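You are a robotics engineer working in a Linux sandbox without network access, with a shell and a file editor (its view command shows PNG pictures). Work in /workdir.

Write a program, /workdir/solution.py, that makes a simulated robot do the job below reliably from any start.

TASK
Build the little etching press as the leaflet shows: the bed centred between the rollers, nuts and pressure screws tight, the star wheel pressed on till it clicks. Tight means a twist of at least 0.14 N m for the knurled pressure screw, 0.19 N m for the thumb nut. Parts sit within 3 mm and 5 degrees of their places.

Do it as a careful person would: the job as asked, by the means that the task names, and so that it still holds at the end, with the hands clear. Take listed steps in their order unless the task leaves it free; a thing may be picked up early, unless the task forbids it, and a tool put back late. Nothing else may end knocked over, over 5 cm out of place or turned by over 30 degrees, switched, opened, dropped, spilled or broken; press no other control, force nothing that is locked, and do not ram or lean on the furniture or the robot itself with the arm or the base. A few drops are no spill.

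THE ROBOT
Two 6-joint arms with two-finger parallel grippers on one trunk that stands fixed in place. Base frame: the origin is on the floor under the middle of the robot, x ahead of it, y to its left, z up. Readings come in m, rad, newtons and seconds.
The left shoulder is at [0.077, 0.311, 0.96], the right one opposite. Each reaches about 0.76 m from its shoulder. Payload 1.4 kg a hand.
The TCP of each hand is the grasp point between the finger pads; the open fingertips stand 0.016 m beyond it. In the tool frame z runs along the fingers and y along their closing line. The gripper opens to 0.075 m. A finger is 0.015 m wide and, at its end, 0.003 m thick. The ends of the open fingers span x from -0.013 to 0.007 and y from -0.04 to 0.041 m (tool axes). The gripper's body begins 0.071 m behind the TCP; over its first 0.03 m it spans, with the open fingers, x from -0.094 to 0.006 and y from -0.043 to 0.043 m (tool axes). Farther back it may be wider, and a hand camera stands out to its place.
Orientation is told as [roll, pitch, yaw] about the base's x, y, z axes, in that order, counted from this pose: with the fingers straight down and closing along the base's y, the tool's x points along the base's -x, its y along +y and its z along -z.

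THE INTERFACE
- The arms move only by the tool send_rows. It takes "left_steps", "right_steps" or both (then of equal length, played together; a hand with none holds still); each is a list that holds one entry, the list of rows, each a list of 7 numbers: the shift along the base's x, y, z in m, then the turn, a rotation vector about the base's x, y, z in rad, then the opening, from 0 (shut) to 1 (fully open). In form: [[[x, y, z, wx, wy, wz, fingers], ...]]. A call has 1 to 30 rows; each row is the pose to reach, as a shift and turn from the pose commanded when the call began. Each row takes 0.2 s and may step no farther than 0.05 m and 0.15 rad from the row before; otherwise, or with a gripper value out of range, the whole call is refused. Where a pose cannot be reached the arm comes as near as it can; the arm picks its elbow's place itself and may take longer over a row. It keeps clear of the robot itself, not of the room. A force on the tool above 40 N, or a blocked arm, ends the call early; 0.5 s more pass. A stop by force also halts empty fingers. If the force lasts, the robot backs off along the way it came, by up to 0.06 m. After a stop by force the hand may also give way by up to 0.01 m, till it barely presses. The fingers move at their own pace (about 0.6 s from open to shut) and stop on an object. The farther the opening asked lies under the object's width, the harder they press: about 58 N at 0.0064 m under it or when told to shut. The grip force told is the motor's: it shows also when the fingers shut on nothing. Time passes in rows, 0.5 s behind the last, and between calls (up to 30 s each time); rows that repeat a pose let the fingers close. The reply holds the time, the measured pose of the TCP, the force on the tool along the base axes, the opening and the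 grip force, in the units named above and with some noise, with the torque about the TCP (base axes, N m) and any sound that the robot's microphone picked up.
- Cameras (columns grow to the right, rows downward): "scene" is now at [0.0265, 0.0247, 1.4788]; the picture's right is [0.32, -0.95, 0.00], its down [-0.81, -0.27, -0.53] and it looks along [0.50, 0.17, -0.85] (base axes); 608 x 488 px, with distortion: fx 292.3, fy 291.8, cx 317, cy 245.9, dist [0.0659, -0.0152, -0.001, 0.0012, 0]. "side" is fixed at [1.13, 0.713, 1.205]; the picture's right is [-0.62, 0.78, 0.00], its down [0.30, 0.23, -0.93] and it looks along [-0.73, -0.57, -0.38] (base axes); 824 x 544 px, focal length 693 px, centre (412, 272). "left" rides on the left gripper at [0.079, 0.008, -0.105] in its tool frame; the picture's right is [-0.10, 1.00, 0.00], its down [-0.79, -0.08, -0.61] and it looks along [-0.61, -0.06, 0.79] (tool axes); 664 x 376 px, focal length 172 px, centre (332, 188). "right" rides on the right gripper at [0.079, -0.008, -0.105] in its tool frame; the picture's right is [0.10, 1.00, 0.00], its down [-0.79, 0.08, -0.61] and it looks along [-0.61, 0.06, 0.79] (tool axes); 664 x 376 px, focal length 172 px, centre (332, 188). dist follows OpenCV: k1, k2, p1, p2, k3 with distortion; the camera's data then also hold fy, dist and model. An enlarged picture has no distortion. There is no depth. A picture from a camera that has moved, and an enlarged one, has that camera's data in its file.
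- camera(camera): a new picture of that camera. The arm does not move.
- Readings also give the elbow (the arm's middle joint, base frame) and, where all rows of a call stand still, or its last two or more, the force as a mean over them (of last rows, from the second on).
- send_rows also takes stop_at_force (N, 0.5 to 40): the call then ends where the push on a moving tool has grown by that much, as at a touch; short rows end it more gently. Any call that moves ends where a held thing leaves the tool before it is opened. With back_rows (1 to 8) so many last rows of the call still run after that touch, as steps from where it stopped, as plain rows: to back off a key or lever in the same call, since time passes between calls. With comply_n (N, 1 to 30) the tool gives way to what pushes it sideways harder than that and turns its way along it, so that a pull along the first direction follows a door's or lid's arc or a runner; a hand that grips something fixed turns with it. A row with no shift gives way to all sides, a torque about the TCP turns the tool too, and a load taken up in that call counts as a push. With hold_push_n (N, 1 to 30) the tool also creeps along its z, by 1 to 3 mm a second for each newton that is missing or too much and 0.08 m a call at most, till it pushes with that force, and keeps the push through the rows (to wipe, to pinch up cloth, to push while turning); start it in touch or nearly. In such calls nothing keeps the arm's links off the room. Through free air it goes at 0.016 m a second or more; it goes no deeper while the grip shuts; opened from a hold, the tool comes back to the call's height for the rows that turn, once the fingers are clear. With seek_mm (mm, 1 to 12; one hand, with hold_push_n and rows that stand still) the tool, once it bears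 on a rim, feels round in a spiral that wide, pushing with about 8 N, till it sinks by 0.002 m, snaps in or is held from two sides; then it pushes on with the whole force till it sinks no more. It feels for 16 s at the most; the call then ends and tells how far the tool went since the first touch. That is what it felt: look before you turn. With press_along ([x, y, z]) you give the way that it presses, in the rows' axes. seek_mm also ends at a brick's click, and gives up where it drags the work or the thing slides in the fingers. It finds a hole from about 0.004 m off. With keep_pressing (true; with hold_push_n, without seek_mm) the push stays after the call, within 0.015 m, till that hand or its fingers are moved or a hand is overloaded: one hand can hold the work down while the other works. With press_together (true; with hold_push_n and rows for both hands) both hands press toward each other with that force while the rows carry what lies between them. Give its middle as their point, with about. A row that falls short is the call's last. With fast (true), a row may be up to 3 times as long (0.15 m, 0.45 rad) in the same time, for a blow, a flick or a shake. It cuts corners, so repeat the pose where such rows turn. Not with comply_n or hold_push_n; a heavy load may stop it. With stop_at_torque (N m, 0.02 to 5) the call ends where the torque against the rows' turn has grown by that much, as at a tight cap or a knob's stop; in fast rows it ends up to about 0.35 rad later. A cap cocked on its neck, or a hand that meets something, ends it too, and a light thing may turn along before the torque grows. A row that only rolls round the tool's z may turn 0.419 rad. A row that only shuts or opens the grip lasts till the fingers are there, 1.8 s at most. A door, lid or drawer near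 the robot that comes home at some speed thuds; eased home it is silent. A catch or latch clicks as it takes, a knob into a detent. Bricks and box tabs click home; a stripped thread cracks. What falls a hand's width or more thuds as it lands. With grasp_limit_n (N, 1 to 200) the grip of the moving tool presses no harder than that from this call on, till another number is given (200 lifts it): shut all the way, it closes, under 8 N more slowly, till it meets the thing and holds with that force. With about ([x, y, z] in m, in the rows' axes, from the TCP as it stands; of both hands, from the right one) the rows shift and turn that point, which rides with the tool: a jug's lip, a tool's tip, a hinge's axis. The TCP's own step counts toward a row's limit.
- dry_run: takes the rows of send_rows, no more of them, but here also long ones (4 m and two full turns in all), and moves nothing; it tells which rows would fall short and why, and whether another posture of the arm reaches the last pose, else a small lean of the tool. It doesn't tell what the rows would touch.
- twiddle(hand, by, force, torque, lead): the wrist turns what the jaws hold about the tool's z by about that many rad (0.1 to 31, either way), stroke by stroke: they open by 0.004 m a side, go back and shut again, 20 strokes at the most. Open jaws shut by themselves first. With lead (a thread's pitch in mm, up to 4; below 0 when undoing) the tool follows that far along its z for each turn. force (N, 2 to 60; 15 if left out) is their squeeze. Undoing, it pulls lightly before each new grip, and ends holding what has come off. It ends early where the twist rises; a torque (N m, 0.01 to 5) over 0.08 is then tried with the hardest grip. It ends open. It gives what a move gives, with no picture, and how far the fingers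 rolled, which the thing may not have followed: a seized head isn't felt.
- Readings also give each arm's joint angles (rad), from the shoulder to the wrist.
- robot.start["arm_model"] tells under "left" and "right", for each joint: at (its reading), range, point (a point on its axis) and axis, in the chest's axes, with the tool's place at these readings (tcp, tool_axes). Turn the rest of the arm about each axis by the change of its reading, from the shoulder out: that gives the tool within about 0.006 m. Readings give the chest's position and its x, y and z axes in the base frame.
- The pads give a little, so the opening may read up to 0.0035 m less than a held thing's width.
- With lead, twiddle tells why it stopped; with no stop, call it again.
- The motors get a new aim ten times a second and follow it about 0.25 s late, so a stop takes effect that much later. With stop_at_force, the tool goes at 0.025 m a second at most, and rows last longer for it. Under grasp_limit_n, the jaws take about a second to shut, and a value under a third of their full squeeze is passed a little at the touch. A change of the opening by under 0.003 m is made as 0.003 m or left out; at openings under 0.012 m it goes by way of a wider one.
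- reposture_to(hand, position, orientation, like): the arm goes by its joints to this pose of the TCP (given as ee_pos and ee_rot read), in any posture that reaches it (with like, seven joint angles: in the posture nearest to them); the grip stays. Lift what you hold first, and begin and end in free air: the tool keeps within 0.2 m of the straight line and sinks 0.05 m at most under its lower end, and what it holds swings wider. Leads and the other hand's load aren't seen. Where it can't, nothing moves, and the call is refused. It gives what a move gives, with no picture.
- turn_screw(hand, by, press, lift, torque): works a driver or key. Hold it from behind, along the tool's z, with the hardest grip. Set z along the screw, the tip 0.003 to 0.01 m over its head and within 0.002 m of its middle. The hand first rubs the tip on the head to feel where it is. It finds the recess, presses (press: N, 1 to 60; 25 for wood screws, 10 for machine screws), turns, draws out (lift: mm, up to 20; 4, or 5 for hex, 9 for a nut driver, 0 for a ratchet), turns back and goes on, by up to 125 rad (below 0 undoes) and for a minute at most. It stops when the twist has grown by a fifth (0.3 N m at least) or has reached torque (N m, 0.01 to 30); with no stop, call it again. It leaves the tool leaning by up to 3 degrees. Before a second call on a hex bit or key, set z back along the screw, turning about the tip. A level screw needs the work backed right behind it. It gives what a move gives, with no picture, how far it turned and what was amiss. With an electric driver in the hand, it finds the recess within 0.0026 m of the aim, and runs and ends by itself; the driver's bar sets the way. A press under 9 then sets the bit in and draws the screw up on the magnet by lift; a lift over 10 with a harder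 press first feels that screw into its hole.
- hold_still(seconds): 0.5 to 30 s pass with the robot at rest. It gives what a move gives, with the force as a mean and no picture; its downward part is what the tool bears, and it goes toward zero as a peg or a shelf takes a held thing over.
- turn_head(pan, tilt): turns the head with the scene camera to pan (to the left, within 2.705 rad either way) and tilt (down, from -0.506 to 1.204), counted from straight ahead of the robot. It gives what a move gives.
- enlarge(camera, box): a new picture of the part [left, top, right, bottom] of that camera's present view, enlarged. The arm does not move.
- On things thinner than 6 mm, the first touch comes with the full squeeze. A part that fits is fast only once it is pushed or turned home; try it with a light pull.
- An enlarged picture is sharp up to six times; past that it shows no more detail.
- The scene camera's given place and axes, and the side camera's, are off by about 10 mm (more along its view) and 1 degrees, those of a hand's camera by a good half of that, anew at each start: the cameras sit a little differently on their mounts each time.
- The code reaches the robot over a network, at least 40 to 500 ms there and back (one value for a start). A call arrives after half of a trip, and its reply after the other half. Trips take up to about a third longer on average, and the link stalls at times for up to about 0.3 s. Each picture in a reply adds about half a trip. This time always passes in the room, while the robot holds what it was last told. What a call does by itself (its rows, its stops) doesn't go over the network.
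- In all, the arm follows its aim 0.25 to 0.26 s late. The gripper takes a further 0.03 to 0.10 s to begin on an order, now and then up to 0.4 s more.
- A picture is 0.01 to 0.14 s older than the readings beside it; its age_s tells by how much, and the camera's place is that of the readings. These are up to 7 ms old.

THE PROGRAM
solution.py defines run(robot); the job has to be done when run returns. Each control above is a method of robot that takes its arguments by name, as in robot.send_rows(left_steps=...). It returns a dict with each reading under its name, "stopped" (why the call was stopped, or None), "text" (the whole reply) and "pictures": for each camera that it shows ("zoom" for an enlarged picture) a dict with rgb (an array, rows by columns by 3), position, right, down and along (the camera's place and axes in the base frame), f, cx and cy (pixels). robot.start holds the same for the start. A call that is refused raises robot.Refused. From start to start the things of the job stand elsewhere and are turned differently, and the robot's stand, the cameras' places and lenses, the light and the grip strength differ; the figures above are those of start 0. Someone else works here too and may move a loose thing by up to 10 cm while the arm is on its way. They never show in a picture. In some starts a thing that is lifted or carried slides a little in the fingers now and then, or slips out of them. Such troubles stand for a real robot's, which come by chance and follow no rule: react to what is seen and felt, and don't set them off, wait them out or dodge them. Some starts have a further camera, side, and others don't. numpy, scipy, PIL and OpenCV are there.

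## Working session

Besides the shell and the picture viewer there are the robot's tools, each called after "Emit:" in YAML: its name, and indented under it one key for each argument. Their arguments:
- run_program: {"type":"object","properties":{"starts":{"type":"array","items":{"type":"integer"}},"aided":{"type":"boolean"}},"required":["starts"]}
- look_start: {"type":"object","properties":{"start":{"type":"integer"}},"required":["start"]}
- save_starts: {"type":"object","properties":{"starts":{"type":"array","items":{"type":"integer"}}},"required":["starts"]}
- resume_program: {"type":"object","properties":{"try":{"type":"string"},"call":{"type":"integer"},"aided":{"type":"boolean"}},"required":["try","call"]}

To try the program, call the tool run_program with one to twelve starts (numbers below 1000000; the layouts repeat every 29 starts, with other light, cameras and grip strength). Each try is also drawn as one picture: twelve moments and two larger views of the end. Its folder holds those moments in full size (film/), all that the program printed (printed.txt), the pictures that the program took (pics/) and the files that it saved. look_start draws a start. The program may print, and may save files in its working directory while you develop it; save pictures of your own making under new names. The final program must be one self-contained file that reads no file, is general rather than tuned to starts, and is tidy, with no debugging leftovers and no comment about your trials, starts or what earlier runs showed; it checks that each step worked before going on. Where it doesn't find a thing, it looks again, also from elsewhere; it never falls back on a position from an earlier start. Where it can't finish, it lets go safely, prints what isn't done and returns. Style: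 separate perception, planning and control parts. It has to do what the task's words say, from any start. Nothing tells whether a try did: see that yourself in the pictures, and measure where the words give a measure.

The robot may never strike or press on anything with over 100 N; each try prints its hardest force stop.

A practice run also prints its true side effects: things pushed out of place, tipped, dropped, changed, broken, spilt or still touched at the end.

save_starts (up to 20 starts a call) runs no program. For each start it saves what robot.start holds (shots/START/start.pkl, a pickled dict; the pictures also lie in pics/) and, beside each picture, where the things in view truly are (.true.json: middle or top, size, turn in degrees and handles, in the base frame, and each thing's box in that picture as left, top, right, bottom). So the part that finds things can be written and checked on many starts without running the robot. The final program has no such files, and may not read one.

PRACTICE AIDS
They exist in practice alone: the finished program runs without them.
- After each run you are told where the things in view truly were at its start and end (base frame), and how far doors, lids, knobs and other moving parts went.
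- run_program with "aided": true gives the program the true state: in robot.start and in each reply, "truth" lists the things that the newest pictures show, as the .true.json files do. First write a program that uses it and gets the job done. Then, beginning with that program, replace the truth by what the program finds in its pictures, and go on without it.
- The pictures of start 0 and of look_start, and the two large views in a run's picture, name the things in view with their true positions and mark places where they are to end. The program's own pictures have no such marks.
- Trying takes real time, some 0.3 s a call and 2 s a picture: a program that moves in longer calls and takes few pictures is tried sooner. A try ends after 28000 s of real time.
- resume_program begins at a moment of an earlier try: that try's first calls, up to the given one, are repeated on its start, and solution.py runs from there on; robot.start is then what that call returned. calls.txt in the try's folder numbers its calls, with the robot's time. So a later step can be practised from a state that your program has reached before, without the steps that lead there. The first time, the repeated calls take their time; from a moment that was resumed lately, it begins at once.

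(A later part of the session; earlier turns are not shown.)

```bash
cd /workdir; cat src/g_eyes.py src/h_room.py
```

```text
# ======================================================================================
# Perception: taking pictures and reading poses from them
# ======================================================================================
SURE = 0.58
YAW_GUESSES = {STAND: range(0, 180, 10), DRIVE_ROLLER: range(0, 360, 10), PRESSURE_ROLLER: range(0, 180, 10),
               BED: range(0, 180, 6), BLOCK: range(0, 180, 15), BRIDGE: range(0, 180, 10), NUT: [0], SCREW: [0],
               WHEEL: range(0, 90, 8)}
GRIP_PLAY = variances([0.003, 0.001, 0.003], [0.03, 0.08, 0.03])
LOCAL_PLAY = variances([0.0008] * 3, [0.003] * 3)
CARRIERS = {HOLDER: (SCREW,), CRADLE: (DRIVE_ROLLER, PRESSURE_ROLLER)}


class Sighting:
    """A pose in the base frame that a picture bears out; the more edges agree, the more evidence."""

    def __init__(self, kind, at, fit):
        self.kind, self.at, self.score = kind, at, fit.score
        self.evidence = (fit.score - 0.45) * fit.count


def overlapping(kind, at, other, other_at):
    centres = apply(at, solid_balls(kind.solids)[:, :3])
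    return Room(0, placed_solids(other, other_at)).gap(centres, 0.0) < 0


def scattered(placed, spread, count):
    """The pose, and poses about it that are evenly drawn from a covariance of twists."""
    steps = np.random.default_rng(0).standard_normal((count, 6)) @ np.linalg.cholesky(spread).T
    return [placed] + [placed @ twist_pose(step) for step in steps]


class Eyes:
    """The three cameras of the robot."""

    def __init__(self, robot, calibration, bench):
        self.robot, self.calibration, self.bench = robot, calibration, bench
        self.lenses = {name: View(robot.start["pictures"][name]) for name in HANDS + ("scene",)}
        self.table_colours = {}

    def turn_head(self, pan, tilt):
        self.robot.turn_head(pan=pan, tilt=tilt)
        self.lenses["scene"] = View(self.robot.camera(camera="scene")["pictures"]["scene"])

    def shot(self, arm, points=None):
        """A picture from an arm's camera, or with None from the head's, enlarged about the points."""
        name, near = arm.hand if arm else "scene", []
        lens = self.lenses[name]
        if arm:
            mount = self.calibration.mount(name)
            camera = arm.tool @ mount
            near.append(gripper_screen(arm.width).at(inverse(mount)))
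            if arm.held:
                near.append(arm.held.kind.mesh.without_edges().at(inverse(mount) @ arm.grip))
        else:
            camera = self.calibration.camera(name, lens.told)
        low, high = np.zeros(2), lens.size
        if points is not None:
            pixels = np.clip(lens.project(apply(inverse(camera), points)), low, high)
            half = np.clip((np.ptp(pixels, axis=0) / lens.size).max() * 0.53, 1 / 12, 0.5) * lens.size
            middle = np.clip((pixels.min(0) + pixels.max(0)) / 2, half, lens.size - half)
            low, high = middle - half, middle + half
        reply = self.robot.enlarge(camera=name, box=np.r_[low, high].round(1).tolist())
        return Shot(reply["pictures"]["zoom"], name, self.calibration, near)

    def shot_of(self, arm, kind, at, spare=0.01):
        return self.shot(arm, apply(at, kind.bounds + spare * np.sign(kind.bounds - kind.middle)))

    def track(self, shot, mesh, predict, play, screen, sure=SURE):
        """Fits a mesh where the calibration expects it, and lets the calibration learn from the fit."""
        placed, _, spread = self.calibration.foresee(predict, play)
        prior = placed, np.linalg.inv(spread)
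        doubt = math.sqrt(np.trace(spread[:3, :3]))
        fit = refine(shot, mesh, placed, screen, (6, 4, 3, 2, 1.5), prior) if doubt < 0.004 else Fit(placed)
        if fit.score < sure + 0.1:
            guesses = scattered(placed, spread, 4 if doubt < 0.004 else 20)
            other = search(shot, mesh, guesses, 0.004 + 2 * doubt, screen, lambda _: prior)
            fit = max(fit, other, key=lambda f: f.score)
        if fit.score >= sure:
            self.calibration.absorb(predict, play, fit)
        return fit

    def track_stand(self, shot):
        """The stand's pose as this camera sees it from here, or None."""
        cal = self.calibration
        self.table_colours.setdefault(shot.name, ground_colour(shot.rgb.reshape(-1, 3)))
        fit = self.track(shot, STAND.mesh,
                         lambda state: inverse(cal.camera(shot.name, shot.told, state)) @ cal.stand(state),
                         CAMERA_PLAY["scene" if shot.name == "scene" else "hand"],
                         shot.screen(self.bench, STAND, cal.stand(), [STAND]))
        shot.camera = cal.camera(shot.name, shot.told)
        return shot.camera @ fit.placed if fit.score >= SURE else None

    def track_fingers(self, arm):
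        """Learns where the hand's camera sits from how it sees the fingers."""
        cal, reach = self.calibration, arm.width / 2 + 0.022
        corners = itertools.product((-0.045, 0.02), (-reach, reach), (-0.04, 0.025))
        shot = self.shot(arm, apply(arm.tool, list(corners)))
        fit = self.track(shot, fingers_mesh(arm.width), lambda state: inverse(cal.mount(arm.hand, state)),
                         FINGER_PLAY, None, 0.5)
        return fit.score >= 0.5

    def lying(self, shot, kind, guesses, radius, without=(), height_doubt=0.002):
        """The best sighting of a part that lies level, about radius from one of the guesses."""
        back, height = inverse(shot.camera), guesses[0][2, 3]
        belief = np.linalg.inv(variances([0.03, 0.03, height_doubt], [0.015, 0.015, 0.3]))

        def level(placed):
            place = shot.cast(shot.project(placed[:3, 3]), height)
            return back @ flat_pose(*place, yaw_of(shot.camera @ placed)), belief

        screen = shot.screen(self.bench, kind, guesses[0], without)
        fit = search(shot, kind.mesh, [back @ g for g in guesses], radius, screen, level)
        at = shot.camera @ fit.placed
        return Sighting(kind, flat_pose(*at[:3, 3], yaw_of(guesses[0] if kind in (NUT, SCREW) else at)), fit)

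    def relocate(self, arm, thing, radius=0.015):
        """Looks for a loose part about where it is believed to be; tells whether it is there."""
        kind = thing.kind
        guesses = [thing.at @ pose(rot_z(yaw * DEG)) for yaw in ((0,) if kind in (NUT, SCREW) else (0, -5, 5))]
        sighting = self.lying(self.shot_of(arm, kind, thing.at, radius), kind, guesses, radius, [thing], 0.003)
        if sighting.score >= SURE:
            thing.at = sighting.at
        return sighting.score >= SURE

    def closely(self, shot, mesh, at, spread, screen, radius):
        """The pose of a mesh that is known to within a covariance, or to within radius if that fails."""
        placed = inverse(shot.camera) @ at
        fit = refine(shot, mesh, placed, screen, (8, 6, 4, 3, 2, 1.5, 1.5), (placed, np.linalg.inv(spread)))
        if fit.score < SURE + 0.12:
            wider = np.linalg.inv(4 * spread)
            other = search(shot, mesh, scattered(placed, spread, 8), radius, screen, lambda _: (placed, wider))
            fit = other if other.score > fit.score + 0.03 else fit
        return shot.camera @ fit.placed if fit.score >= SURE - 0.08 else None

    def coloured(self, shot, kind, at):
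        """Whether the picture has a kind's colour where the bulk of such a part would be."""
        frame, half, grown = kind.solids[0]
        grid = np.array(list(itertools.product(np.linspace(-0.6, 0.6, 5), repeat=3))) * (half + [grown, grown, 0])
        u, v = np.clip(shot.pixels(apply(at @ frame, grid)), 0, shot.size - 1).astype(int).T
        share = colour_masks(shot.rgb, self.table_colours[shot.name])[kind.patch[0]][v, u].mean()
        log('colour', kind.name, float(share), np.median(shot.rgb[v, u], 0), self.table_colours[shot.name])
        return share > 0.3

    def in_hand(self, arm, shot):
        """Measures anew how the held part sits in the hand; tells whether it was seen there."""
        kind, tool = arm.held.kind, shot.camera @ inverse(self.calibration.mount(arm.hand))
        carry = adjoint(inverse(arm.grip) @ shift(*PINCH))
        meshes = shot.near[:1] + self.bench.screen(shot.camera, apply(tool @ arm.grip, kind.middle), kind.radius)
        at = self.closely(shot, kind.mesh, tool @ arm.grip, carry @ GRIP_PLAY @ carry.T, join(*meshes), 0.012)
        if at is not None:
            arm.grip = kind.nearest(inverse(tool) @ at, arm.grip)
        return at is not None

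    def mate(self, shot, thing, at):
        """The pose of the stand, or of a part on it, from a close picture and a pose that is nearly right."""
        kind = thing.kind if thing else STAND
        carry = adjoint(inverse(at) @ pose(position=shot.camera[:3, 3] + 0.15 * shot.camera[:3, :3] @ unit(
            shot.rays(shot.size / 2))))
        screen = shot.screen(self.bench, kind, at, [thing or STAND])
        return self.closely(shot, kind.mesh, at, carry @ LOCAL_PLAY @ carry.T, screen, 0.004)

    def candidates(self, shot, kinds, table, without=(), height_doubt=0.002):
        """For each patch of a fitting colour and size, the sighting of each of the kinds that it may be."""
        patches, found = shot.patches(table), []
        for kind in kinds:
            colour, least, most, height = kind.patch
            for pixel, area in patches.get(colour, ()):
                if least < area * 1e6 < most:
                    x, y, _ = shot.cast(pixel, table + kind.rest + height / 1000)
                    guesses = [flat_pose(x, y, table + kind.rest, yaw * DEG) for yaw in YAW_GUESSES[kind]]
                    radius = 0.008 + 0.35 * kind.radius
                    found.append(self.lying(shot, kind, guesses, radius, without, height_doubt))
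        return [s for s in found if s.score > SURE - 0.1]

    def overview(self):
        """Three pictures from the head that cover what the arms reach."""
        return [self.shot(None, [(x, y + side, self.bench.table) for x in (0.22, 0.85) for side in (-0.24, 0.24)])
                for y in (0.07, -0.33, 0.47)]

    def find_stand(self):
        """Looks for the stand anew from the head; tells whether it was found."""
        for shot in self.overview():
            doubt = 0.002 if self.calibration.pinned else 0.03
            found = self.candidates(shot, [STAND], self.bench.table, [STAND] + self.bench.things, doubt)
            for sighting in sorted(found, key=lambda s: -s.evidence)[:1]:
                self.calibration.doubt_stand([0.02, 0.02, doubt, 0.05], sighting.at)
                if self.track_stand(self.shot_of(None, STAND, sighting.at, 0.02)) is not None:
                    return True
        return False

    def drop_moved(self, shots):
        """Takes off the bench the loose parts that the pictures show to be gone from their places."""
        for thing in [t for kind in PARTS for t in self.bench.loose(kind) if not t.carried]:
            middle = apply(thing.at, thing.kind.middle)
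            shot = min(shots, key=lambda s: np.abs(s.pixels(middle) / s.size - 0.5).max())
            placed, mesh = inverse(shot.camera) @ thing.at, thing.kind.mesh
            screen = shot.screen(self.bench, thing.kind, thing.at, [thing])
            in_sight = len(Outline(shot, mesh, placed, screen)) > 0.6 * len(Outline(shot, mesh, placed))
            if in_sight and self.lying(shot, thing.kind, [thing.at], 0.008, [thing]).score < SURE \
                    and not self.relocate(None, thing):
                self.bench.things.remove(thing)

    def add_missing(self, arm, shots):
        """Puts on the bench those parts in the pictures that it lacks, each after a closer look."""
        bench = self.bench
        found = [s for shot in shots for s in self.candidates(shot, bench.lacking(), bench.table)]
        for sighting in sorted(found, key=lambda s: -s.evidence):
            kind = sighting.kind
            if kind not in bench.lacking() or any(other not in CARRIERS and overlapping(kind, sighting.at, other, at)
                                                  for other, at in bench.placed()):
                continue
            shot = self.shot_of(arm, kind, sighting.at)
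            rivals = [self.lying(shot, other, [sighting.at @ pose(rot_z(yaw * DEG)) for yaw in YAW_GUESSES[other]], 0.012)
                      for other in PARTS if other.patch == kind.patch]
            best = max(rivals, key=lambda s: s.evidence)
            if best.score >= SURE and best.kind in bench.lacking():
                bench.things.append(Thing(best.kind, best.at))

    def add_carriers(self):
        """Puts the holder under the screws and the cradle under the rollers, where each pair is laid out."""
        for carrier, kinds in CARRIERS.items():
            pair = [t.at[:3, 3] for kind in kinds for t in self.bench.loose(kind)]
            if len(pair) == 2 and norm(pair[0] - pair[1]) < 0.09:
                self.bench.things = [t for t in self.bench.things if t.kind is not carrier]
                (x, y, _), (dx, dy, _) = (pair[0] + pair[1]) / 2, pair[0] - pair[1]
                at = flat_pose(x, y, self.bench.table, math.atan2(dy, dx))
                guesses = [at @ pose(rot_z(yaw * DEG)) for yaw in (0, -7, 7)]
                sighting = self.lying(self.shot_of(None, carrier, at), carrier, guesses, 0.01)
                self.bench.things.append(Thing(carrier, sighting.at if sighting.score > SURE - 0.1 else at))
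# ======================================================================================
# Planning: how much room the arm has
# ======================================================================================
def finger_balls():
    """Balls (x, y, z, radius in mm) that fill a finger whose inner face is at y = 0."""
    heights, backs, halves = (-52, -39, -19, 1, 14.4), (-92, -60, -38, -19, -5), (10.5, 8, 4.4, 2.5, 1.6)
    balls = []
    for z in (14.4, 10, 5, -1, -8, -17, -27, -39, -52):
        radius, back = np.interp(z, heights, halves), np.interp(z, heights, backs)
        count = int((7 - back) / max(2 * radius, 6.5)) + 1
        balls += [(x, radius + 0.05 * (14 - z), z, radius) for x in np.linspace(back + radius, 7 - radius, count)]
    return np.array(balls) / 1000


FINGER_BALLS = finger_balls()
BODY_BALLS = np.array([(x, y, -77, 11) for x in np.linspace(-81, -6, 6) for y in (-34, 34)]
                      + [(x, y, -70, 5) for x in (-90, 1) for y in np.linspace(-38, 38, 11)]
                      + [(x, y, -77, 11) for x in (-81, -6) for y in (-17, 0, 17)]
                      + [(-44, 0, z, 34) for z in (-100, -135, -170)] + [(-76, 0, -100, 19)]
                      + [(x, 3, -120, 9) for x in np.linspace(-2, 62, 6)] + [(87, 9, -119, 22)]) / 1000
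LINK_BALLS = ((2, np.array([(x, 0, 60, 42) for x in (60, 110, 160, 205, 245)]) / 1000),
              (3, np.array([(0, 0, -37, 42)]) / 1000))
STEADY_ELBOW = 1.0


def hand_balls(hand, width):
    one = FINGER_BALLS + [0, width / 2, 0, 0]
    return np.concatenate([one, one * [1, -1, 1, 1], BODY_BALLS * [1, side_of(hand), 1, 1]])


def solid_balls(solids):
    """Balls that roughly fill the solids."""
    balls = []
    for frame, half, grown in solids:
        half = half + [grown, grown, 0]
        radius = max(half.min(), 0.006)
        lines = [np.linspace(-1, 1, int(h / radius) + 1) * (h - radius) if h > radius else [0] for h in half]
        balls += [np.r_[apply(frame, p), radius] for p in itertools.product(*lines)]
    return np.array(balls)


def placed_solids(kind, at):
    return [(at @ frame, half, grown) for frame, half, grown in kind.solids]


def gaps(points, solid):
    frame, half, grown = solid
    over = np.abs((points - frame[:3, 3]) @ frame[:3, :3]) - half
    across = np.hypot(*np.maximum(over[:, :2], 0).T) + np.minimum(over[:, :2].max(1), 0) - grown
    return np.hypot(np.maximum(across, 0), np.maximum(over[:, 2], 0)) + np.minimum(np.maximum(across, over[:, 2]), 0)


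class Room:
    """The table's height and the solids on it."""
    FAR = 0.03

    def __init__(self, table, solids):
        self.table, self.solids = table, solids

    def gap(self, centres, radii):
        """For each set of balls the least gap to a solid, up to FAR."""
        points, radii = centres.reshape(-1, 3), np.broadcast_to(radii, centres.shape[:-1]).ravel()
        least = np.full(len(points), self.FAR)
        low, high = points.min(0) - 0.07, points.max(0) + 0.07
        for solid in self.solids:
            frame, half, grown = solid
            extent = np.abs(frame[:3, :3]) @ (half + [grown, grown, 0])
            if (frame[:3, 3] + extent < low).any() or (frame[:3, 3] - extent > high).any():
                continue
            near = np.flatnonzero(points[:, 2] - radii < frame[2, 3] + extent[2] + self.FAR)
            least[near] = np.minimum(least[near], gaps(points[near], solid) - radii[near])
        return least.reshape(centres.shape[:-1]).min(-1)

    def clearance(self, chain, q, balls):
        """For each posture the gap of the arm, with these balls on its tool, to the solids and to the table."""
        links = chain.links(q)
        groups = [(links[-1], balls)] + [(links[k], some) for k, some in LINK_BALLS]
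        centres = np.concatenate([apply(m, some[:, :3]) for m, some in groups], -2)
        radii = np.concatenate([some[:, 3] for _, some in groups])
        return self.gap(centres, radii), (centres[..., 2] - radii).min(-1) - self.table

    def ease(self, chain, tools, width, way, ample=0.005):
        """From 0 (impossible) to 1: how freely the hand gets to each tool pose by the shift way, backwards."""
        flat = tools.reshape(-1, 4, 4)
        steps = [moved(flat, way * share) for share in (0, 0.25, 0.6, 1)]
        postures = [chain.joints(m) for m in steps]
        result = np.clip(np.min([np.minimum(chain.margin(q) / 0.25, (q[:, 2] - JOINT_LOW[2]) / STEADY_ELBOW)
                                 for q in postures], 0), 0, 1) ** 0.5
        for q in postures:
            left = np.flatnonzero(result > 0)
            if len(left):
                beside, under = self.clearance(chain, q[left], hand_balls(chain.hand, width))
                result[left] = np.minimum(result[left], np.clip(beside / ample, 0, 1) * (under > -0.001))
        return result.reshape(tools.shape[:-2])

    def route(self, chain, start, goal, balls):
        """Postures from start to goal, over the things on the table."""
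        best = None
        for height in self.table + np.array([0, 0.08, 0.14, 0.2, 0.24, 0.28, 0.32]):
            path = densified(chain, [start, raised(chain, start, height), raised(chain, goal, height), goal], 0.008)
            gap = np.minimum(*self.clearance(chain, path, balls))
            run = np.arange(len(path)) * 0.008
            wanted = np.minimum(0.022, np.minimum(gap[0] + 0.25 * run, gap[-1] + 0.25 * run[::-1])) - 0.002
            spare = (gap - wanted).min()
            if best is None or spare > best[0] + 0.001:
                best = spare, path
            if spare >= 0:
                break
        return best[1]


def raised(chain, q, height):
    """The posture with the tool lifted to a height, drawn in and leaning outward as far as that takes."""
    tool = chain.tool(q)
    if tool[2, 3] >= height:
        return q
    outward = rot_z(chain.bearing(tool[:3, 3]))
    lean, back = (a.ravel() for a in np.meshgrid(np.arange(5) * 0.12, np.arange(25) * 0.01))
    places = np.r_[tool[:2, 3], height] - back[:, None] * outward[:, 0]
    postures = chain.joints(pose(outward @ rot_y(-lean) @ outward.T @ tool[:3, :3], places))
    return postures[np.argmin(back + 0.15 * lean + 10 * np.maximum(0.08 - chain.margin(postures), 0))]


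def path_lengths(chain, path):
    """The length run up to each posture; a turn of the tool by 3 rad counts as 1 m."""
    tools = chain.tool(path)
    distance, angle = apart(tools[:-1], tools[1:])
    return np.r_[0, np.cumsum(np.maximum(distance, angle / 3) + 1e-9)]


def resampled(path, run, marks):
    return np.stack([np.interp(marks, run, joint) for joint in np.transpose(path)], -1)


def densified(chain, postures, step):
    """Evenly spaced postures on the straight lines, in joint space, through those given."""
    fine = resampled(postures, np.arange(len(postures)), np.linspace(0, len(postures) - 1, 20 * len(postures) - 19))
    run = path_lengths(chain, fine)
    return resampled(fine, run, np.linspace(0, run[-1], int(run[-1] / step) + 2))
```

```bash
cd /workdir; cat src/i_plans.py src/k_arm.py
```

```text
# ======================================================================================
# Planning: where to look from, how to hold a part and where to put it down
# ======================================================================================
def tool_axes(yaw, tilt, roll=0.0):
    return rot_z(yaw) @ rot_y(-tilt) @ rot_x(roll) @ FINGERS_DOWN


def parked(chain):
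    """A posture beside the work, out of the other arm's way and out of the head's sight."""
    s = side_of(chain.hand)
    return chain.joints(pose(tool_axes(s * 55 * DEG, 15 * DEG), (0.22, s * 0.52, 1.03)))


def viewpoints(chain, mount, room, target, ranges, lowest):
    """All postures of a coarse grid from which the hand's camera has the target between the open fingers."""
    yaw, tilt, roll, away = (a.ravel() for a in np.meshgrid(np.arange(-80, 81, 16) * DEG, np.arange(0, 71, 10) * DEG,
                                                           np.arange(-30, 31, 15) * DEG, ranges))
    axes = tool_axes(chain.bearing(target) + yaw, tilt, roll)
    places = target - away[:, None] * (axes @ unit([-0.25, 0, 1])) - axes @ mount[:3, 3]
    q = chain.joints(pose(axes, places))
    q = q[(chain.margin(q) > 0.15) & (places[:, 2] > lowest)]
    if not len(q):
        return q
    beside, under = room.clearance(chain, q, hand_balls(chain.hand, FULL_OPENING) + [0, 0, 0, 0.02])
    return q[(beside > 0.025) & (under > 0.03)]


def lookout(bench, chain, mount, target):
    """A posture from which the hand's camera has a steep and free view of a point on the table, or None."""
    q = viewpoints(chain, mount, bench.room(), target, (0.22, 0.28, 0.35), bench.table + 0.08)
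    if not len(q):
        return None
    sights = (chain.tool(q) @ mount)[:, :3, 3] - target
    free = bench.room().gap(target + sights[:, None] * np.linspace(0.1, 0.8, 20)[:, None], 0.0)
    worth = sights[:, 2] / np.linalg.norm(sights, axis=1) + 15 * free
    return q[worth.argmax()] if free[worth.argmax()] > 0 else None


def varied(postures, start, count):
    """Some of the postures that differ most, in an order that makes for short ways from the start."""
    spans = np.linalg.norm(postures[:, None] - postures, axis=2)
    chosen = [int(spans.mean(1).argmin())]
    while len(chosen) < min(count, len(postures)):
        chosen.append(int(spans[chosen].min(0).argmax()))
    tours = ([start] + [postures[k] for k in order] for order in itertools.permutations(chosen))
    return min(tours, key=lambda tour: np.abs(np.diff(tour, axis=0)).max(1).sum())[1:]


class Seat:
    """A part's place in the stand's frame, and the straight way there along the part's own z or the stand's.

    entry: how far out it first may touch. hover: how far out the way begins. slack: the shifts (mm) and
    turns (degrees), in the stand's axes, that may stay when it sets out. mate: the sort of part it goes onto.
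    fall: how far it may be left to slide down by itself where the hand can't follow."""

    def __init__(self, kind, at, entry, hover, slack, mate=None, fall=0):
        self.kind, self.at, self.slack, self.mate, self.out = kind, at, slack, mate, at[:3, 2]
        self.upright = self.out[2] > 0.5
        self.entry, self.hover, self.fall = entry / 1000, hover / 1000, fall / 1000


ROLLER_SLACK = (1.2, 0.6, 2), (0.8, 20, 0.8)
THREAD_SLACK = (0.4, 0.4, 1.5), (1.2, 1.2, 20)
LEFT_SCREW, RIGHT_SCREW = (Seat(SCREW, mm(0, y, 148.3), 17.7, 27, THREAD_SLACK, BRIDGE) for y in (59, -59))
LEAFLET = (
    [Seat(DRIVE_ROLLER, mm(0, 0, 71.7), 86, 97, ROLLER_SLACK, fall=12)],
    [Seat(BED, mm(0, 0, 89.7), 60, 88, ((1, 0.5, 2), (1.5, 0.8, 0.35)))],
    [Seat(PRESSURE_ROLLER, mm(0, 0, 113.6), 44, 55, ROLLER_SLACK)],
    [Seat(BLOCK, mm(0, y, 119.5), 30.2, 40, ((0.8, 0.6, 2), (2, 2, 2))) for y in (59, -59)],
    [Seat(BRIDGE, mm(0, y, 150.3), 19.7, 30, ((0.45, 0.45, 1.5), (2, 1, 0.5))) for y in (59, -59)],
    [Seat(NUT, mm(44, y, 161.8), 9, 18, THREAD_SLACK) for y in (59, -59)],
    [Seat(NUT, mm(-44, y, 161.8), 9, 18, THREAD_SLACK) for y in (59, -59)],
    [LEFT_SCREW],
    [RIGHT_SCREW],
    [Seat(WHEEL, mm(0, -70, 71.7) @ UPRIGHT, 20.3, 32, ((0.5, 1.5, 0.5), (1.5, 20, 1.5)), DRIVE_ROLLER)])
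PICK_HOVER, PICK_SPARE, RELEASE_SPARE, TURN_SPARE = 0.04, 0.016, 0.008, 0.012
FEASIBLE = 0.15
BRACE_POINT, FINGERTIP = np.array([0, 0.066, 0.048]), np.array([0.001, 0, 0.0145])


def alike_grasps(kind, grasps):
    """Tool poses in the part's frame: a row for each way to hold it, a column for each turn that is alike."""
    return kind.alike[None] @ grasps[:, None]


def resting_ease(room, chain, at, grasps, opening):
    """How easily a hand takes a part from a pose on the table, or leaves it there, by each of the grasps."""
    return room.ease(chain, moved(at, max(room.table - at[2, 3], 0) * EZ) @ grasps, opening, PICK_HOVER * EZ)


def seating_ease(bench, chain, seat, grasps):
    out = bench.stand[:3, :3] @ seat.out
    return bench.room().ease(chain, moved(bench.stand @ seat.at, out * seat.fall) @ grasps,
                             seat.kind.width + RELEASE_SPARE, out * (seat.hover - seat.fall))


def merits(grasps):
    """Of two ways to hold a part, that near its middle and with the more upright fingers is the better."""
    off = np.linalg.norm(apply(grasps, PINCH[None])[:, 0, :2], axis=1)
    return 1 - 6 * (off - off.min()) - 0.3 * np.abs(np.arccos(-grasps[:, 2, 2]) - 15 * DEG)


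def jointly(*eases):
    least = np.min(eases, 0)
    return (least > FEASIBLE) * (least + 0.2 * np.mean(eases, 0))


def middling(eases):
    """The index of the best of a ring of values; of equal ones, that with the best neighbours."""
    around = sum(np.roll(eases, k) / (1 + abs(k)) for k in range(-4, 5))
    return int((eases + 0.02 * around).argmax())


class Transfer:
    """One hand takes a thing by a grasp, and brings it to a seat or else to a spot on the table."""

    def __init__(self, worth, hand, thing, grasp, seat=None, spot=None, makeshift=False):
        self.worth, self.hand, self.thing, self.grasp = worth, hand, thing, grasp
        self.seat, self.spot, self.makeshift = seat, spot, makeshift
        self.opening = MAKESHIFT_GRASPS[thing.kind][1] if makeshift else thing.kind.width + PICK_SPARE


def best_of(transfers):
    return max((t for t in transfers if t.worth > 0), key=lambda t: t.worth, default=None)


def direct_transfer(bench, chains, seats):
    """The easiest way to fill one of the seats without putting the part down between, or None."""
    kind, options = seats[0].kind, []
    grasps = alike_grasps(kind, kind.grasps)
    for hand, chain in chains.items():
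        puts = [seating_ease(bench, chain, seat, grasps).max(1) for seat in seats]
        for thing in bench.loose(kind) if np.max(puts) > FEASIBLE else ():
            take = resting_ease(bench.room(), chain, thing.at, grasps, kind.width + PICK_SPARE)
            for seat, put in zip(seats, puts):
                worth = jointly(take.max(1), put) * merits(kind.grasps)
                k = worth.argmax()
                options.append(Transfer(worth[k], hand, thing, grasps[k, middling(take[k])], seat))
    return best_of(options)


def free_spots(bench, thing, count=24):
    """Poses, well spread over the ground that the kit covers, in which the thing would lie clear of the rest."""
    kind, room = thing.kind, bench.room([thing])
    grid = np.array([(x, y, bench.table) for x in np.arange(0.2, 0.66, 0.02) for y in np.arange(-0.4, 0.6, 0.02)])
    grid = grid[bench.covers(grid) & (room.gap(grid[:, None], min(kind.radius, 0.035)) > 0.025)]
    chosen = [int(np.linalg.norm(grid - [0.36, bench.stand[1, 3], bench.table], axis=1).argmin())] if len(grid) else []
    while 0 < len(chosen) < min(count, len(grid)):
        chosen.append(int(np.linalg.norm(grid[:, None] - grid[chosen], axis=2).min(1).argmax()))
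    balls, height = solid_balls(kind.solids), -kind.bounds[:, 2].min()
    yaws = np.arange(0, max(YAW_GUESSES[kind]) + 1, 30) * DEG
    spots = [flat_pose(x, y, z + height, yaw) for x, y, z in grid[chosen] for yaw in yaws]
    return [spot for spot in spots if room.gap(apply(spot, balls[:, :3]), balls[:, 3]) > 0.015]


def aside_spot(bench, chain, thing, grasp, width):
    """The spot at which a hand most easily leaves what it holds, or None."""
    spots, room = free_spots(bench, thing), bench.room()
    eases = [resting_ease(room, chain, spot, thing.kind.alike @ grasp, width + RELEASE_SPARE).max() for spot in spots]
    return spots[int(np.argmax(eases))] if max(eases, default=0) > 0 else None


def best_few(worths, count=10):
    order = np.argsort(-worths)
    good = order[worths[order] > 0]
    return good[::max(1, len(good) // count)] if len(good) > 3 * count else good[:count]


def staging_transfer(bench, chains, seats):
    """A way to move a part to where some hand can take it for one of the seats, or None."""
    kind, options = seats[0].kind, []
    proper, finals = alike_grasps(kind, kind.grasps), {}
    for hand, chain in chains.items():
        put = np.max([seating_ease(bench, chain, seat, proper).max(1) for seat in seats], 0)
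        rows = best_few(jointly(put) * merits(kind.grasps))
        if len(rows):
            finals[hand] = proper[rows], put[rows], merits(kind.grasps)[rows]
    ways = [(False, kind.grasps, kind.width + PICK_SPARE)]
    if kind in MAKESHIFT_GRASPS:
        ways.append((True, *MAKESHIFT_GRASPS[kind]))
    for (makeshift, singles, opening), thing, hand in itertools.product(ways, bench.loose(kind), HANDS):
        if makeshift and best_of(options) and best_of(options).worth > 0.5:
            break
        room, grasps = bench.room([thing]), alike_grasps(kind, singles)
        take = resting_ease(room, chains[hand], thing.at, grasps, opening)
        rows = best_few(jointly(take.max(1)) * merits(singles))
        for spot in free_spots(bench, thing) if len(rows) else ():
            later = max((jointly(resting_ease(room, chains[h], spot, g, kind.width + PICK_SPARE).max(1), put) * merit).max()
                        for h, (g, put, merit) in finals.items()) if finals else 0
            if later > 0:
                leave = resting_ease(room, chains[hand], spot, grasps[rows], opening).max(1)
                worth = jointly(take[rows].max(1), leave) * merits(singles)[rows] * later
                worth *= (1 - 0.3 * norm(spot[:3, 3] - thing.at[:3, 3])) * (0.6 if makeshift else 1)
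                k = rows[worth.argmax()]
                options.append(Transfer(worth.max(), hand, thing, grasps[k, middling(take[k])], None, spot, makeshift))
    return best_of(options)


def relay_transfer(bench, chains, seats):
    """For the left screw, which only the left hand can reach: the right hand stands it in the right bridge."""
    return direct_transfer(bench, chains, [RIGHT_SCREW]) if seats == [LEFT_SCREW] else None


def heading(tool):
    """The direction, seen from above, in which the fingers of a leaning hand point."""
    return math.atan2(-tool[0, 1], tool[1, 1])


class Stroke:
    """The swing of a hand about an upright thread: a grasp, and the headings from which and to which it goes."""
    STEP = 5 * DEG

    def __init__(self, bench, chain, thing, at, drop, grasps):
        self.hand, self.worth = chain.hand, 0.0
        yaws = chain.bearing(at[:3, 3]) + np.arange(-22, 23) * self.STEP
        tools = pose(rot_z(yaws), at[:3, 3] - drop * EZ)[None] @ grasps[:, None]
        eases = bench.room([thing]).ease(chain, tools, thing.kind.width + TURN_SPARE, drop * EZ, 0.0025)
        for grasp, ease in zip(grasps, eases):
            for least in (0.8, 0.65, 0.5, 0.35, 0.2):
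                edges = np.flatnonzero(np.diff(np.r_[0, ease > least, 0]))
                for first, after in edges.reshape(-1, 2):
                    worth = (after - 1 - first) * self.STEP * least
                    if worth > self.worth:
                        self.worth, self.grasp, self.begin, self.end = worth, grasp, yaws[after - 1], yaws[first]

    def tools(self, at, yaws):
        return pose(rot_z(yaws), at[:3, 3]) @ self.grasp


def swing(begin, end, step):
    """Angles from begin to end, no more than step apart, easing in and out."""
    count = int(abs(end - begin) / step) + 2
    speeds = np.minimum(np.minimum(np.arange(1, count + 1), np.arange(count, 0, -1)) / 2, 1)
    return begin + (end - begin) * np.cumsum(speeds) / speeds.sum()


def brace(bench, chain):
    """The tool pose in which the shut fingers best bear against the stand's side, across from the wheel."""
    yaw, tilt, spin = (a.ravel() * DEG for a in np.meshgrid(np.arange(-90, 1, 10), np.arange(20, 81, 10),
                                                            np.arange(-90, 91, 30)))
    axes = tool_axes(yaw, tilt) @ rot_z(spin)
    out = bench.stand[:3, 1]
    tools = bench.stand @ pose(axes, BRACE_POINT - axes @ FINGERTIP)
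    worth = bench.room().ease(chain, moved(tools, 0.009 * out), 0.0, 0.03 * out) * (0.2 - tools[:, :3, 2] @ out)
    return tools[worth.argmax()] if worth.max() > 0.03 else None
# ======================================================================================
# Control: one soft arm with friction in its joints
# ======================================================================================
FULL_OPENING = 0.075
STIFFNESS = np.array([80.0, 80.0, 80.0, 10.0, 10.0, 10.0])
FRICTION_LAG = np.array([0.007, 0.021, 0.017, 0.016, 0.012, 0.011])
DRAG = np.array([0, 0, 0, 0.13, 0.13, 0.13])
ROW_TIME = 0.2
SHOULDER_JOINT = np.eye(6)[1]
SCATTER = np.array([0.0025, 0.004, 0.0045, 0.0035, 0.0025, 0.002])
JOINT_SETS = [np.array(chosen) for chosen in itertools.product((False, True), repeat=6)][1:]


class Arm:
    """Follows postures. Each aim leads its posture by the joint's friction, by what the load bends it, and
    by the time (DRAG) that the wrist's joints trail the others."""

    def __init__(self, robot, hand, calibration):
        self.robot, self.hand, self.calibration = robot, hand, calibration
        self.band, self.bias, self.lead = FRICTION_LAG.copy(), np.zeros(6), np.zeros(6)
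        self.load, self.held, self.grip = (np.zeros(3), 0.0), None, None
        self._read(robot.start)
        self.command, self.opening = read_pose(robot.start, hand), self.width

    def _read(self, reply):
        self.reply, self.q = reply, joint_angles(self.hand, read_pose(reply, self.hand))
        self.width, self.heard = reply[self.hand + "_gripper_width"], str(reply.get("heard", ""))
        self.force, self.moment = (np.array(reply[self.hand + key]) for key in ("_contact_force", "_moment"))

    @property
    def chain(self):
        return self.calibration.chain(self.hand)

    @property
    def tool(self):
        return self.chain.tool(self.q)

    def _play(self, poses, openings, **options):
        """Sends commanded poses as rows; tells whether all of them ran."""
        rows, last = [], self.command
        for m, opening in zip(poses, openings):
            distance, angle = apart(last, m)
            count = int(max(distance / 0.049, angle / 0.147) / (3 if options.get("fast") else 1)) + 1
            rows += [(step, opening) for step in between(last, m, np.arange(1, count + 1) / count)]
            last = m
        for first in range(0, len(rows), 30):
            batch, origin = rows[first:first + 30], self.command
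            steps = [np.r_[m[:3, 3] - origin[:3, 3], rotvec(m[:3, :3] @ origin[:3, :3].T),
                           np.clip(opening / FULL_OPENING, 0, 1)].tolist() for m, opening in batch]
            self._read(self.robot.send_rows(**{self.hand + "_steps": [steps]}, **options))
            self.command, self.opening = batch[-1]
            if self.reply["stopped"]:
                self.command = read_pose(self.reply, self.hand)
                return False
        return True

    def bend(self, q, point, force, moment=(0, 0, 0)):
        """How far the aims must lead for the tool to exert this force at a point of its own, and this moment."""
        return self.chain.jacobian(q, point).T @ np.r_[force, moment] / STIFFNESS

    def follow(self, postures, opening=None, lead=0.0, free=True, hold=1, **options):
        """Goes through the postures, one a row. lead is added to the aims; free means that nothing is touched."""
        postures = np.array(list(postures) + [postures[-1]] * hold)
        ways, way, anchor = [], np.zeros(6), self.q
        for q in postures:
            going = np.abs(q - anchor) > 0.0012
            way, anchor = np.where(going, np.sign(q - anchor), way), np.where(going, q, anchor)
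            ways.append(way)
        point, weight = self.load
        sag = np.array([self.bend(q, point, weight * EZ) for q in postures]) if weight else 0.0
        lead = np.concatenate([lead, np.repeat(lead[-1:], hold, 0)]) if np.ndim(lead) == 2 else lead
        speeds = np.zeros_like(postures)
        speeds[:-1] = (postures[1:] - np.r_[[self.q], postures[:-2]][:len(postures) - 1]) / (2 * ROW_TIME)
        aims = np.clip(postures + self.bias + self.band * np.array(ways) + DRAG * speeds + sag + lead,
                       JOINT_LOW - [0, 0, 0.06, 0, 0, 0], JOINT_HIGH)
        opening, self.lead = self.opening if opening is None else opening, np.broadcast_to(lead, aims.shape)[-1]
        ran = self._play(tool_pose(self.hand, aims), np.broadcast_to(opening, len(aims)), **options)
        if ran and free:
            short = np.clip(postures[-1] - self.q, -0.012, 0.012)
            self.bias += 0.3 * short * np.abs(way)
            self.band = np.clip(self.band + 0.08 * short * way, 0.5 * FRICTION_LAG, 2 * FRICTION_LAG)
        return ran

    def glide(self, path, pace=0.04, **options):
        """Goes along a path at up to pace metres a row, easing in and out."""
        path = np.array(path)
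        run = path_lengths(self.chain, path)
        count = int(run[-1] / pace) + 3
        speeds = np.minimum(np.minimum(np.arange(1, count + 1) / 2, np.arange(count, 0, -1) / 4), 1)
        while speeds.sum() * pace < run[-1]:
            speeds = np.insert(speeds, np.argmax(speeds), 1)
        return self.follow(resampled(path, run, run[-1] * np.cumsum(speeds) / speeds.sum()), **options)

    def straight(self, goal, pace=0.015, **options):
        path = self.chain.joints(between(self.tool, goal, np.linspace(0, 1, 9)))
        return self.glide(np.clip(path, JOINT_LOW, JOINT_HIGH), pace, **options)

    def press(self, goal, point, force, rows=3, **options):
        """Goes the short way to a tool pose and bears on what is there with a force at a point of the tool."""
        shares = np.arange(1, rows + 1)[:, None] / rows
        q = self.chain.joints(goal)
        lead = self.lead + shares * (self.bend(q, point, force) - self.lead)
        return self.follow(self.q + shares * (q - self.q), lead=lead, free=False, **options)

    def dipped(self, tool, point, drop):
        """The tool pose after the shoulder alone has let a point of the tool sink: the steadiest way down."""
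        q = self.chain.joints(tool)
        return self.chain.tool(q - SHOULDER_JOINT * drop / self.chain.jacobian(q, point)[2, 1])

    def nudge(self, goal, point, slack):
        """One correction toward a tool pose by those joints that help more than their scatter harms.

        slack tells how much each of the point's shifts and the tool's turns matters; false if none helps."""
        now = self.tool
        error = slack @ np.r_[apply(goal, point) - apply(now, point), rotvec(goal[:3, :3] @ now[:3, :3].T)]
        slopes = slack @ self.chain.jacobian(self.q, point)
        best = max(error @ error, 1.0) * 0.9, None
        for chosen in JOINT_SETS:
            some, step = slopes[:, chosen], np.zeros(6)
            step[chosen] = np.linalg.solve(some.T @ some + np.eye(chosen.sum()) / 0.05 ** 2, some.T @ error)
            cost = ((error - slopes @ step) ** 2).sum() + 0.5 * ((some * SCATTER[chosen]) ** 2).sum()
            if cost < best[0] and np.abs(step[chosen]).min() > 0.0013:
                best = cost, step
        if error @ error < 1 or best[1] is None:
            return False
        self.follow([self.q + 0.6 * best[1], self.q + best[1]])
        return True

    def settle(self, goal, point, slack, tries=5):
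        for _ in range(tries):
            if not self.nudge(goal, point, slack):
                break

    def set_fingers(self, opening, **options):
        """Moves the fingers while the joints rest."""
        rows = int(abs(opening - self.width) / 0.02) + 2
        return self.follow([self.q] * rows, opening, free=False, hold=0, **options)


def slackness(shifts, turns_, axes=np.eye(3)):
    """Weights for nudge from the errors (mm, degrees) that may stay along and about the axes."""
    sizes = np.r_[np.array(shifts) / 1000, np.array(turns_) * DEG]
    return np.kron(np.eye(2), axes[:3, :3].T) / sizes[:, None]
```

```bash
cd /workdir; cat src/l_worker.py
```

```text
# ======================================================================================
# Control: taking parts and seating them
# ======================================================================================
class Mishap(Exception):
    """A move that did not work out."""


ENTRY_GAP, HARDEST_GRIP = 0.0035, 200
WEIGHTS = {DRIVE_ROLLER: 2.6, PRESSURE_ROLLER: 2.6, BED: 1.5}


class Worker:
    """The robot's two arms and its eyes at the bench."""

    def __init__(self, robot):
        self.calibration = Calibration(robot.start)
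        self.bench = Bench(self.calibration)
        self.eyes = Eyes(robot, self.calibration, self.bench)
        self.arms = {hand: Arm(robot, hand, self.calibration) for hand in HANDS}

    @property
    def chains(self):
        return {hand: arm.chain for hand, arm in self.arms.items()}

    def move(self, arm, goal, opening=None, spare=0.0):
        """Goes to a posture, over the things on the table."""
        balls = hand_balls(arm.hand, max(arm.width, opening or 0))
        if arm.held:
            balls = np.concatenate([balls, solid_balls(placed_solids(arm.held.kind, arm.grip))])
        path = self.bench.room().route(arm.chain, arm.q, goal, balls + [0, 0, 0, spare])
        if not arm.glide(path, opening=opening):
            raise Mishap(f"the {arm.hand} arm was stopped on its way")

    def park(self, arm):
        if np.abs(arm.q - parked(arm.chain)).max() > 0.15:
            self.move(arm, parked(arm.chain))

    def travel(self, arm, goal, opening=None, spare=0.0):
        """Moves one arm to the work once the other is out of the way."""
        for other in self.arms.values():
            if other is not arm:
                self.park(other)
        self.move(arm, goal, opening, spare)

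    def prepare(self):
        """Finds the stand, learns the errors of arms and cameras from views of it, and finds the parts."""
        bench, eyes = self.bench, self.eyes
        for arm in self.arms.values():
            arm.glide(densified(arm.chain, [arm.q, parked(arm.chain)], 0.01))
        eyes.turn_head(0.1, 1.0)
        if not eyes.find_stand():
            raise Mishap("the stand is not in sight")
        for arm in self.arms.values():
            views = viewpoints(arm.chain, self.calibration.mount(arm.hand), bench.room(),
                               apply(bench.stand, STAND.middle), (0.27, 0.33), bench.table + 0.21)
            for q, opening in zip(varied(views, arm.q, 6), (0.075, 0.055, 0.035, 0.02, 0.045, 0.075)):
                self.travel(arm, q, opening, 0.015)
                eyes.track_fingers(arm)
                eyes.track_stand(eyes.shot_of(arm, STAND, bench.stand, 0.02))
            self.park(arm)
        self.calibration.pin_stand()
        self.look_round()

    def look_round(self):
        """With the arms out of sight, brings the bench up to date from the head."""
        eyes = self.eyes
        for arm in self.arms.values():
            self.park(arm)
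        if eyes.track_stand(eyes.shot_of(None, STAND, self.bench.stand, 0.02)) is None and not eyes.find_stand():
            raise Mishap("the stand is not in sight")
        shots = eyes.overview()
        eyes.drop_moved(shots)
        eyes.add_missing(None, shots)
        eyes.add_carriers()
        self.bench.note_ground()

    def search(self):
        """Looks with the hands' cameras for the parts that are lacking, first behind the stand."""
        bench = self.bench
        targets = [apply(bench.stand, point) for point in ((0.17, 0, 0), (0.1, 0.14, 0), (0.1, -0.14, 0))]
        targets += [(x, y, bench.table) for x, y in ((0.55, -0.3), (0.55, 0.35), (0.33, -0.1), (0.33, 0.2))]
        for target, arm in itertools.product(np.array(targets), self.arms.values()):
            if not bench.lacking():
                break
            q = lookout(bench, arm.chain, self.calibration.mount(arm.hand), target)
            if q is not None and not arm.held:
                self.travel(arm, q, FULL_OPENING, 0.01)
                shot = self.eyes.shot(arm, target + np.array(list(itertools.product((-0.12, 0.12), (-0.12, 0.12), [0]))))
                self.eyes.add_missing(arm, [shot])

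    def recover(self):
        """After a mishap: lets go of what is not truly held, draws the hands away and looks again."""
        for arm in self.arms.values():
            if arm.held and not self.eyes.in_hand(arm, self.eyes.shot_of(arm, arm.held.kind, arm.tool @ arm.grip)):
                self.bench.things.remove(arm.held)
                arm.held, arm.load = None, (np.zeros(3), 0.0)
            if arm.tool[2, 3] < self.bench.table + 0.25:
                arm.set_fingers(0.0 if arm.held else max(arm.width + RELEASE_SPARE, 0.03))
                arm.straight(arm.chain.tool(raised(arm.chain, arm.q, arm.tool[2, 3] + 0.03)), 0.01, free=False)
        self.look_round()

    def take(self, transfer):
        """Picks up a loose part; returns the arm that holds it."""
        arm, thing, grasp, kind = self.arms[transfer.hand], transfer.thing, transfer.grasp, transfer.thing.kind
        self.travel(arm, arm.chain.joints(moved(thing.at @ grasp, PICK_HOVER * EZ)), transfer.opening)
        slack = slackness((1, 1, 1), (2, 2, 2))
        for height in (0.022, 0.0, 0.0):
            if not self.eyes.relocate(arm, thing):
                self.bench.things.remove(thing)
                raise Mishap(f"the {kind.name} is not where it was")
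            goal = moved(thing.at @ grasp, height * EZ)
            if apart(goal, arm.tool)[0] > 0.004:
                arm.straight(goal, 0.01)
            arm.settle(goal, PINCH, slack, 3 if height == 0 else 0)
            log('take',height,(pose_twist(inverse(goal)@arm.tool)*1000).round(1),arm.force)
        arm.set_fingers(0.0, grasp_limit_n=HARDEST_GRIP)
        log('width',arm.width,arm.force)
        least, most = (0.008, 0.04) if transfer.makeshift else (kind.width - 0.005, kind.width + 0.003)
        if not least < arm.width < most:
            raise Mishap(f"the fingers missed the {kind.name}")
        arm.held, arm.grip, thing.carried = thing, inverse(arm.tool) @ thing.at, True
        arm.load = apply(arm.grip, kind.middle), WEIGHTS.get(kind, 0.0)
        goal = moved(arm.tool, PICK_HOVER * EZ)
        arm.straight(goal, 0.01)
        log('lifted',(pose_twist(inverse(goal)@arm.tool)*1000).round(1),arm.force,arm.moment,(arm.q-arm.chain.joints(goal))*1000)
        if not self.eyes.in_hand(arm, self.eyes.shot_of(arm, kind, arm.tool @ arm.grip)) and not transfer.makeshift:
            raise Mishap(f"the {kind.name} is not in the hand")
        return arm

    def set_down(self, arm, spot):
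        """Leaves the held part at a spot on the table."""
        kind = arm.held.kind
        grasps = kind.alike @ inverse(arm.grip)
        goal = spot @ grasps[middling(resting_ease(self.bench.room(), arm.chain, spot, grasps, arm.width + RELEASE_SPARE))]
        self.travel(arm, arm.chain.joints(moved(goal, PICK_HOVER * EZ)))
        arm.straight(moved(goal, 0.006 * EZ), 0.01)
        arm.straight(moved(goal, -0.004 * EZ), 0.004, free=False)
        log('down',(pose_twist(inverse(goal)@arm.tool)*1000).round(1),arm.force)
        thing = self.release(arm, PICK_HOVER * EZ)
        thing.at = spot
        if not self.eyes.relocate(arm, thing):
            self.bench.things.remove(thing)
            raise Mishap(f"the {kind.name} did not stay where it was put")

    def seen_stand(self, arm):
        stand = self.eyes.track_stand(self.eyes.shot_of(arm, STAND, self.bench.stand))
        if stand is None:
            raise Mishap("the stand is not where it was")
        return stand

    def sight(self, arm, seat, stand):
        """From one close picture the grip anew, and the stand's pose as it bears on the seat."""
        kind = seat.kind
        reach = np.maximum(np.abs(kind.bounds) * 1.3, 0.026) * np.sign(kind.bounds - kind.middle) * [1, 1, 0]
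        around = apply(moved(stand @ seat.at, stand[:3, :3] @ seat.out * (seat.entry - 0.026)), reach)
        shot = self.eyes.shot(arm, np.concatenate([around, apply(arm.tool @ arm.grip, kind.bounds)]))
        if not self.eyes.in_hand(arm, shot):
            raise Mishap(f"the {kind.name} is not in the hand")
        shot.near[1] = kind.mesh.without_edges().at(inverse(self.calibration.mount(arm.hand)) @ arm.grip)
        return self.local_stand(shot, seat, stand)

    def local_stand(self, shot, seat, stand):
        """The stand's pose as a close picture of what the seat lies on implies it."""
        fitted = [t for t in self.bench.things if t.fitted and t.kind is seat.mate]
        mate = min(fitted, key=lambda t: norm(t.at[:3, 3] - seat.at[:3, 3]), default=None)
        place = mate.at if mate else np.eye(4)
        seen = self.eyes.mate(shot, mate, stand @ place)
        return stand if seen is None else pose(stand[:3, :3], stand[:3, 3] + apply(seen @ inverse(place), seat.at[:3, 3])
                                               - apply(stand, seat.at[:3, 3])) if mate else seen

    def line_up(self, arm, seat, turn, stand, aside=np.zeros(3)):
        """Brings the held part to just before the seat's entry; returns the stand's pose as seen from there."""
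        for _ in range(5):
            stand = self.sight(arm, seat, stand)
            out, point = stand[:3, :3] @ seat.out, arm.grip[:3, 3]
            entry = moved(stand @ seat.at @ turn @ inverse(arm.grip), seat.entry * out + aside)
            goal = arm.dipped(entry, point, -ENTRY_GAP) if seat.upright else moved(entry, ENTRY_GAP * out)
            log('line',rel(arm,seat,turn,stand,seat.entry+ENTRY_GAP))
            before = arm.tool
            if apart(goal, arm.tool)[0] > 0.004:
                arm.straight(goal, 0.006)
            arm.settle(goal, point, slackness(*seat.slack, stand))
            log('  ->',rel(arm,seat,turn,stand,seat.entry+ENTRY_GAP))
            if norm(apply(before, point) - apply(arm.tool, point)) < 0.0025:
                break
        return stand

    def height(self, arm, seat, stand):
        """How far the held part is from its seat, along the way there."""
        return apply(inverse(stand @ seat.at), (arm.tool @ arm.grip)[:3, 3])[2]

    def asides(self, arm):
        """Shifts of the aim for one try after another: mostly along the camera's view, where it sees worst."""
        view = (arm.tool @ self.calibration.mount(arm.hand))[:3, 2]
        deep = unit(view * [1, 1, 0])
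        return [(deep * far + np.cross(EZ, deep) * wide) / 1000 for far, wide in
                ((0, 0), (0, 0), (-1.2, 0), (1.2, 0), (0, 0.8), (0, -0.8), (-2.4, 0), (2.4, 0))]

    def bring(self, arm, seat):
        """Carries the held part to the seat's hover; returns the turn that it will sit in."""
        grasps = seat.kind.alike @ inverse(arm.grip)
        eases = seating_ease(self.bench, arm.chain, seat, grasps)
        k = middling(eases)
        log('bring ease',float(eases[k]))
        stand = self.bench.stand
        goal = moved(stand @ seat.at @ grasps[k], stand[:3, :3] @ seat.out * seat.hover)
        self.travel(arm, arm.chain.joints(goal))
        return seat.kind.alike[k]

    def lower(self, arm, seat, turn, stand):
        """Lowers the held part in stages; tells whether it got as far as the hand can take it."""
        home, point = stand @ seat.at @ turn @ inverse(arm.grip), arm.grip[:3, 3]
        heights = np.arange(0, seat.fall + 0.004, 0.002)
        gap, _ = self.bench.room().clearance(arm.chain, arm.chain.joints(moved(home, heights[:, None] * EZ)),
                                             hand_balls(arm.hand, arm.width + RELEASE_SPARE))
        last = heights[np.argmax(gap > 0.001)] if seat.fall else 0
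        arm.press(arm.dipped(arm.tool, point, self.height(arm, seat, stand) - seat.entry + 0.007), point, np.zeros(3), 4)
        log('dip',rel(arm,seat,turn,stand),arm.force)
        for height in list(np.arange(seat.entry - 0.014, last + 0.008, -0.03)) + [last + 0.003]:
            arm.straight(moved(home, height * EZ), 0.006, free=False)
            log('lower',height,rel(arm,seat,turn,stand),arm.force)
            if self.height(arm, seat, stand) > min(height + 0.012, seat.entry - 0.004):
                return False
        for force in (0, 2, 4):
            if self.height(arm, seat, stand) > last + 0.001:
                arm.press(moved(home, last * EZ), point, -force * EZ)
                log('press',force,rel(arm,seat,turn,stand),arm.force)
        return self.height(arm, seat, stand) < max(last, seat.fall) + 0.006

    def draw_back(self, arm, seat, stand):
        """Takes the held part out of the seat again, to a little before its entry."""
        out = stand[:3, :3] @ seat.out
        arm.straight(moved(arm.tool, (seat.entry + 0.007 - self.height(arm, seat, stand)) * out), 0.008, free=False)

    def release(self, arm, way):
        """Opens the fingers a little and draws the hand back by a shift."""
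        thing, arm.held, arm.load = arm.held, None, (np.zeros(3), 0.0)
        thing.at, thing.carried = arm.tool @ arm.grip, False
        arm.follow([arm.q], free=False, hold=0)
        arm.set_fingers(arm.width + RELEASE_SPARE + 0.001)
        arm.straight(moved(arm.tool, way), 0.012)
        return thing

    def set_in(self, arm, seat):
        """Lowers the held part into a seat where it rests by its weight."""
        turn = self.bring(arm, seat)
        stand = self.seen_stand(arm)
        for aside in self.asides(arm)[1:6]:
            stand = self.line_up(arm, seat, turn, stand, aside)
            if self.lower(arm, seat, turn, stand):
                break
            self.draw_back(arm, seat, stand)
        else:
            raise Mishap(f"the {seat.kind.name} does not go in")
        thing = self.release(arm, seat.hover * EZ)
        thing.at, thing.fitted = seat.at, True
        stand = self.seen_stand(arm)
        shot = self.eyes.shot_of(arm, seat.kind, stand @ seat.at)
        at = self.eyes.closely(shot, seat.kind.mesh, stand @ seat.at, variances([0.002] * 3, [0.02] * 3),
                               shot.screen(self.bench, seat.kind, stand @ seat.at, [thing]), 0.01)
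        log('seated', None if at is None else (pose_twist(inverse(stand @ seat.at) @ at) * 1000).round(1))
```

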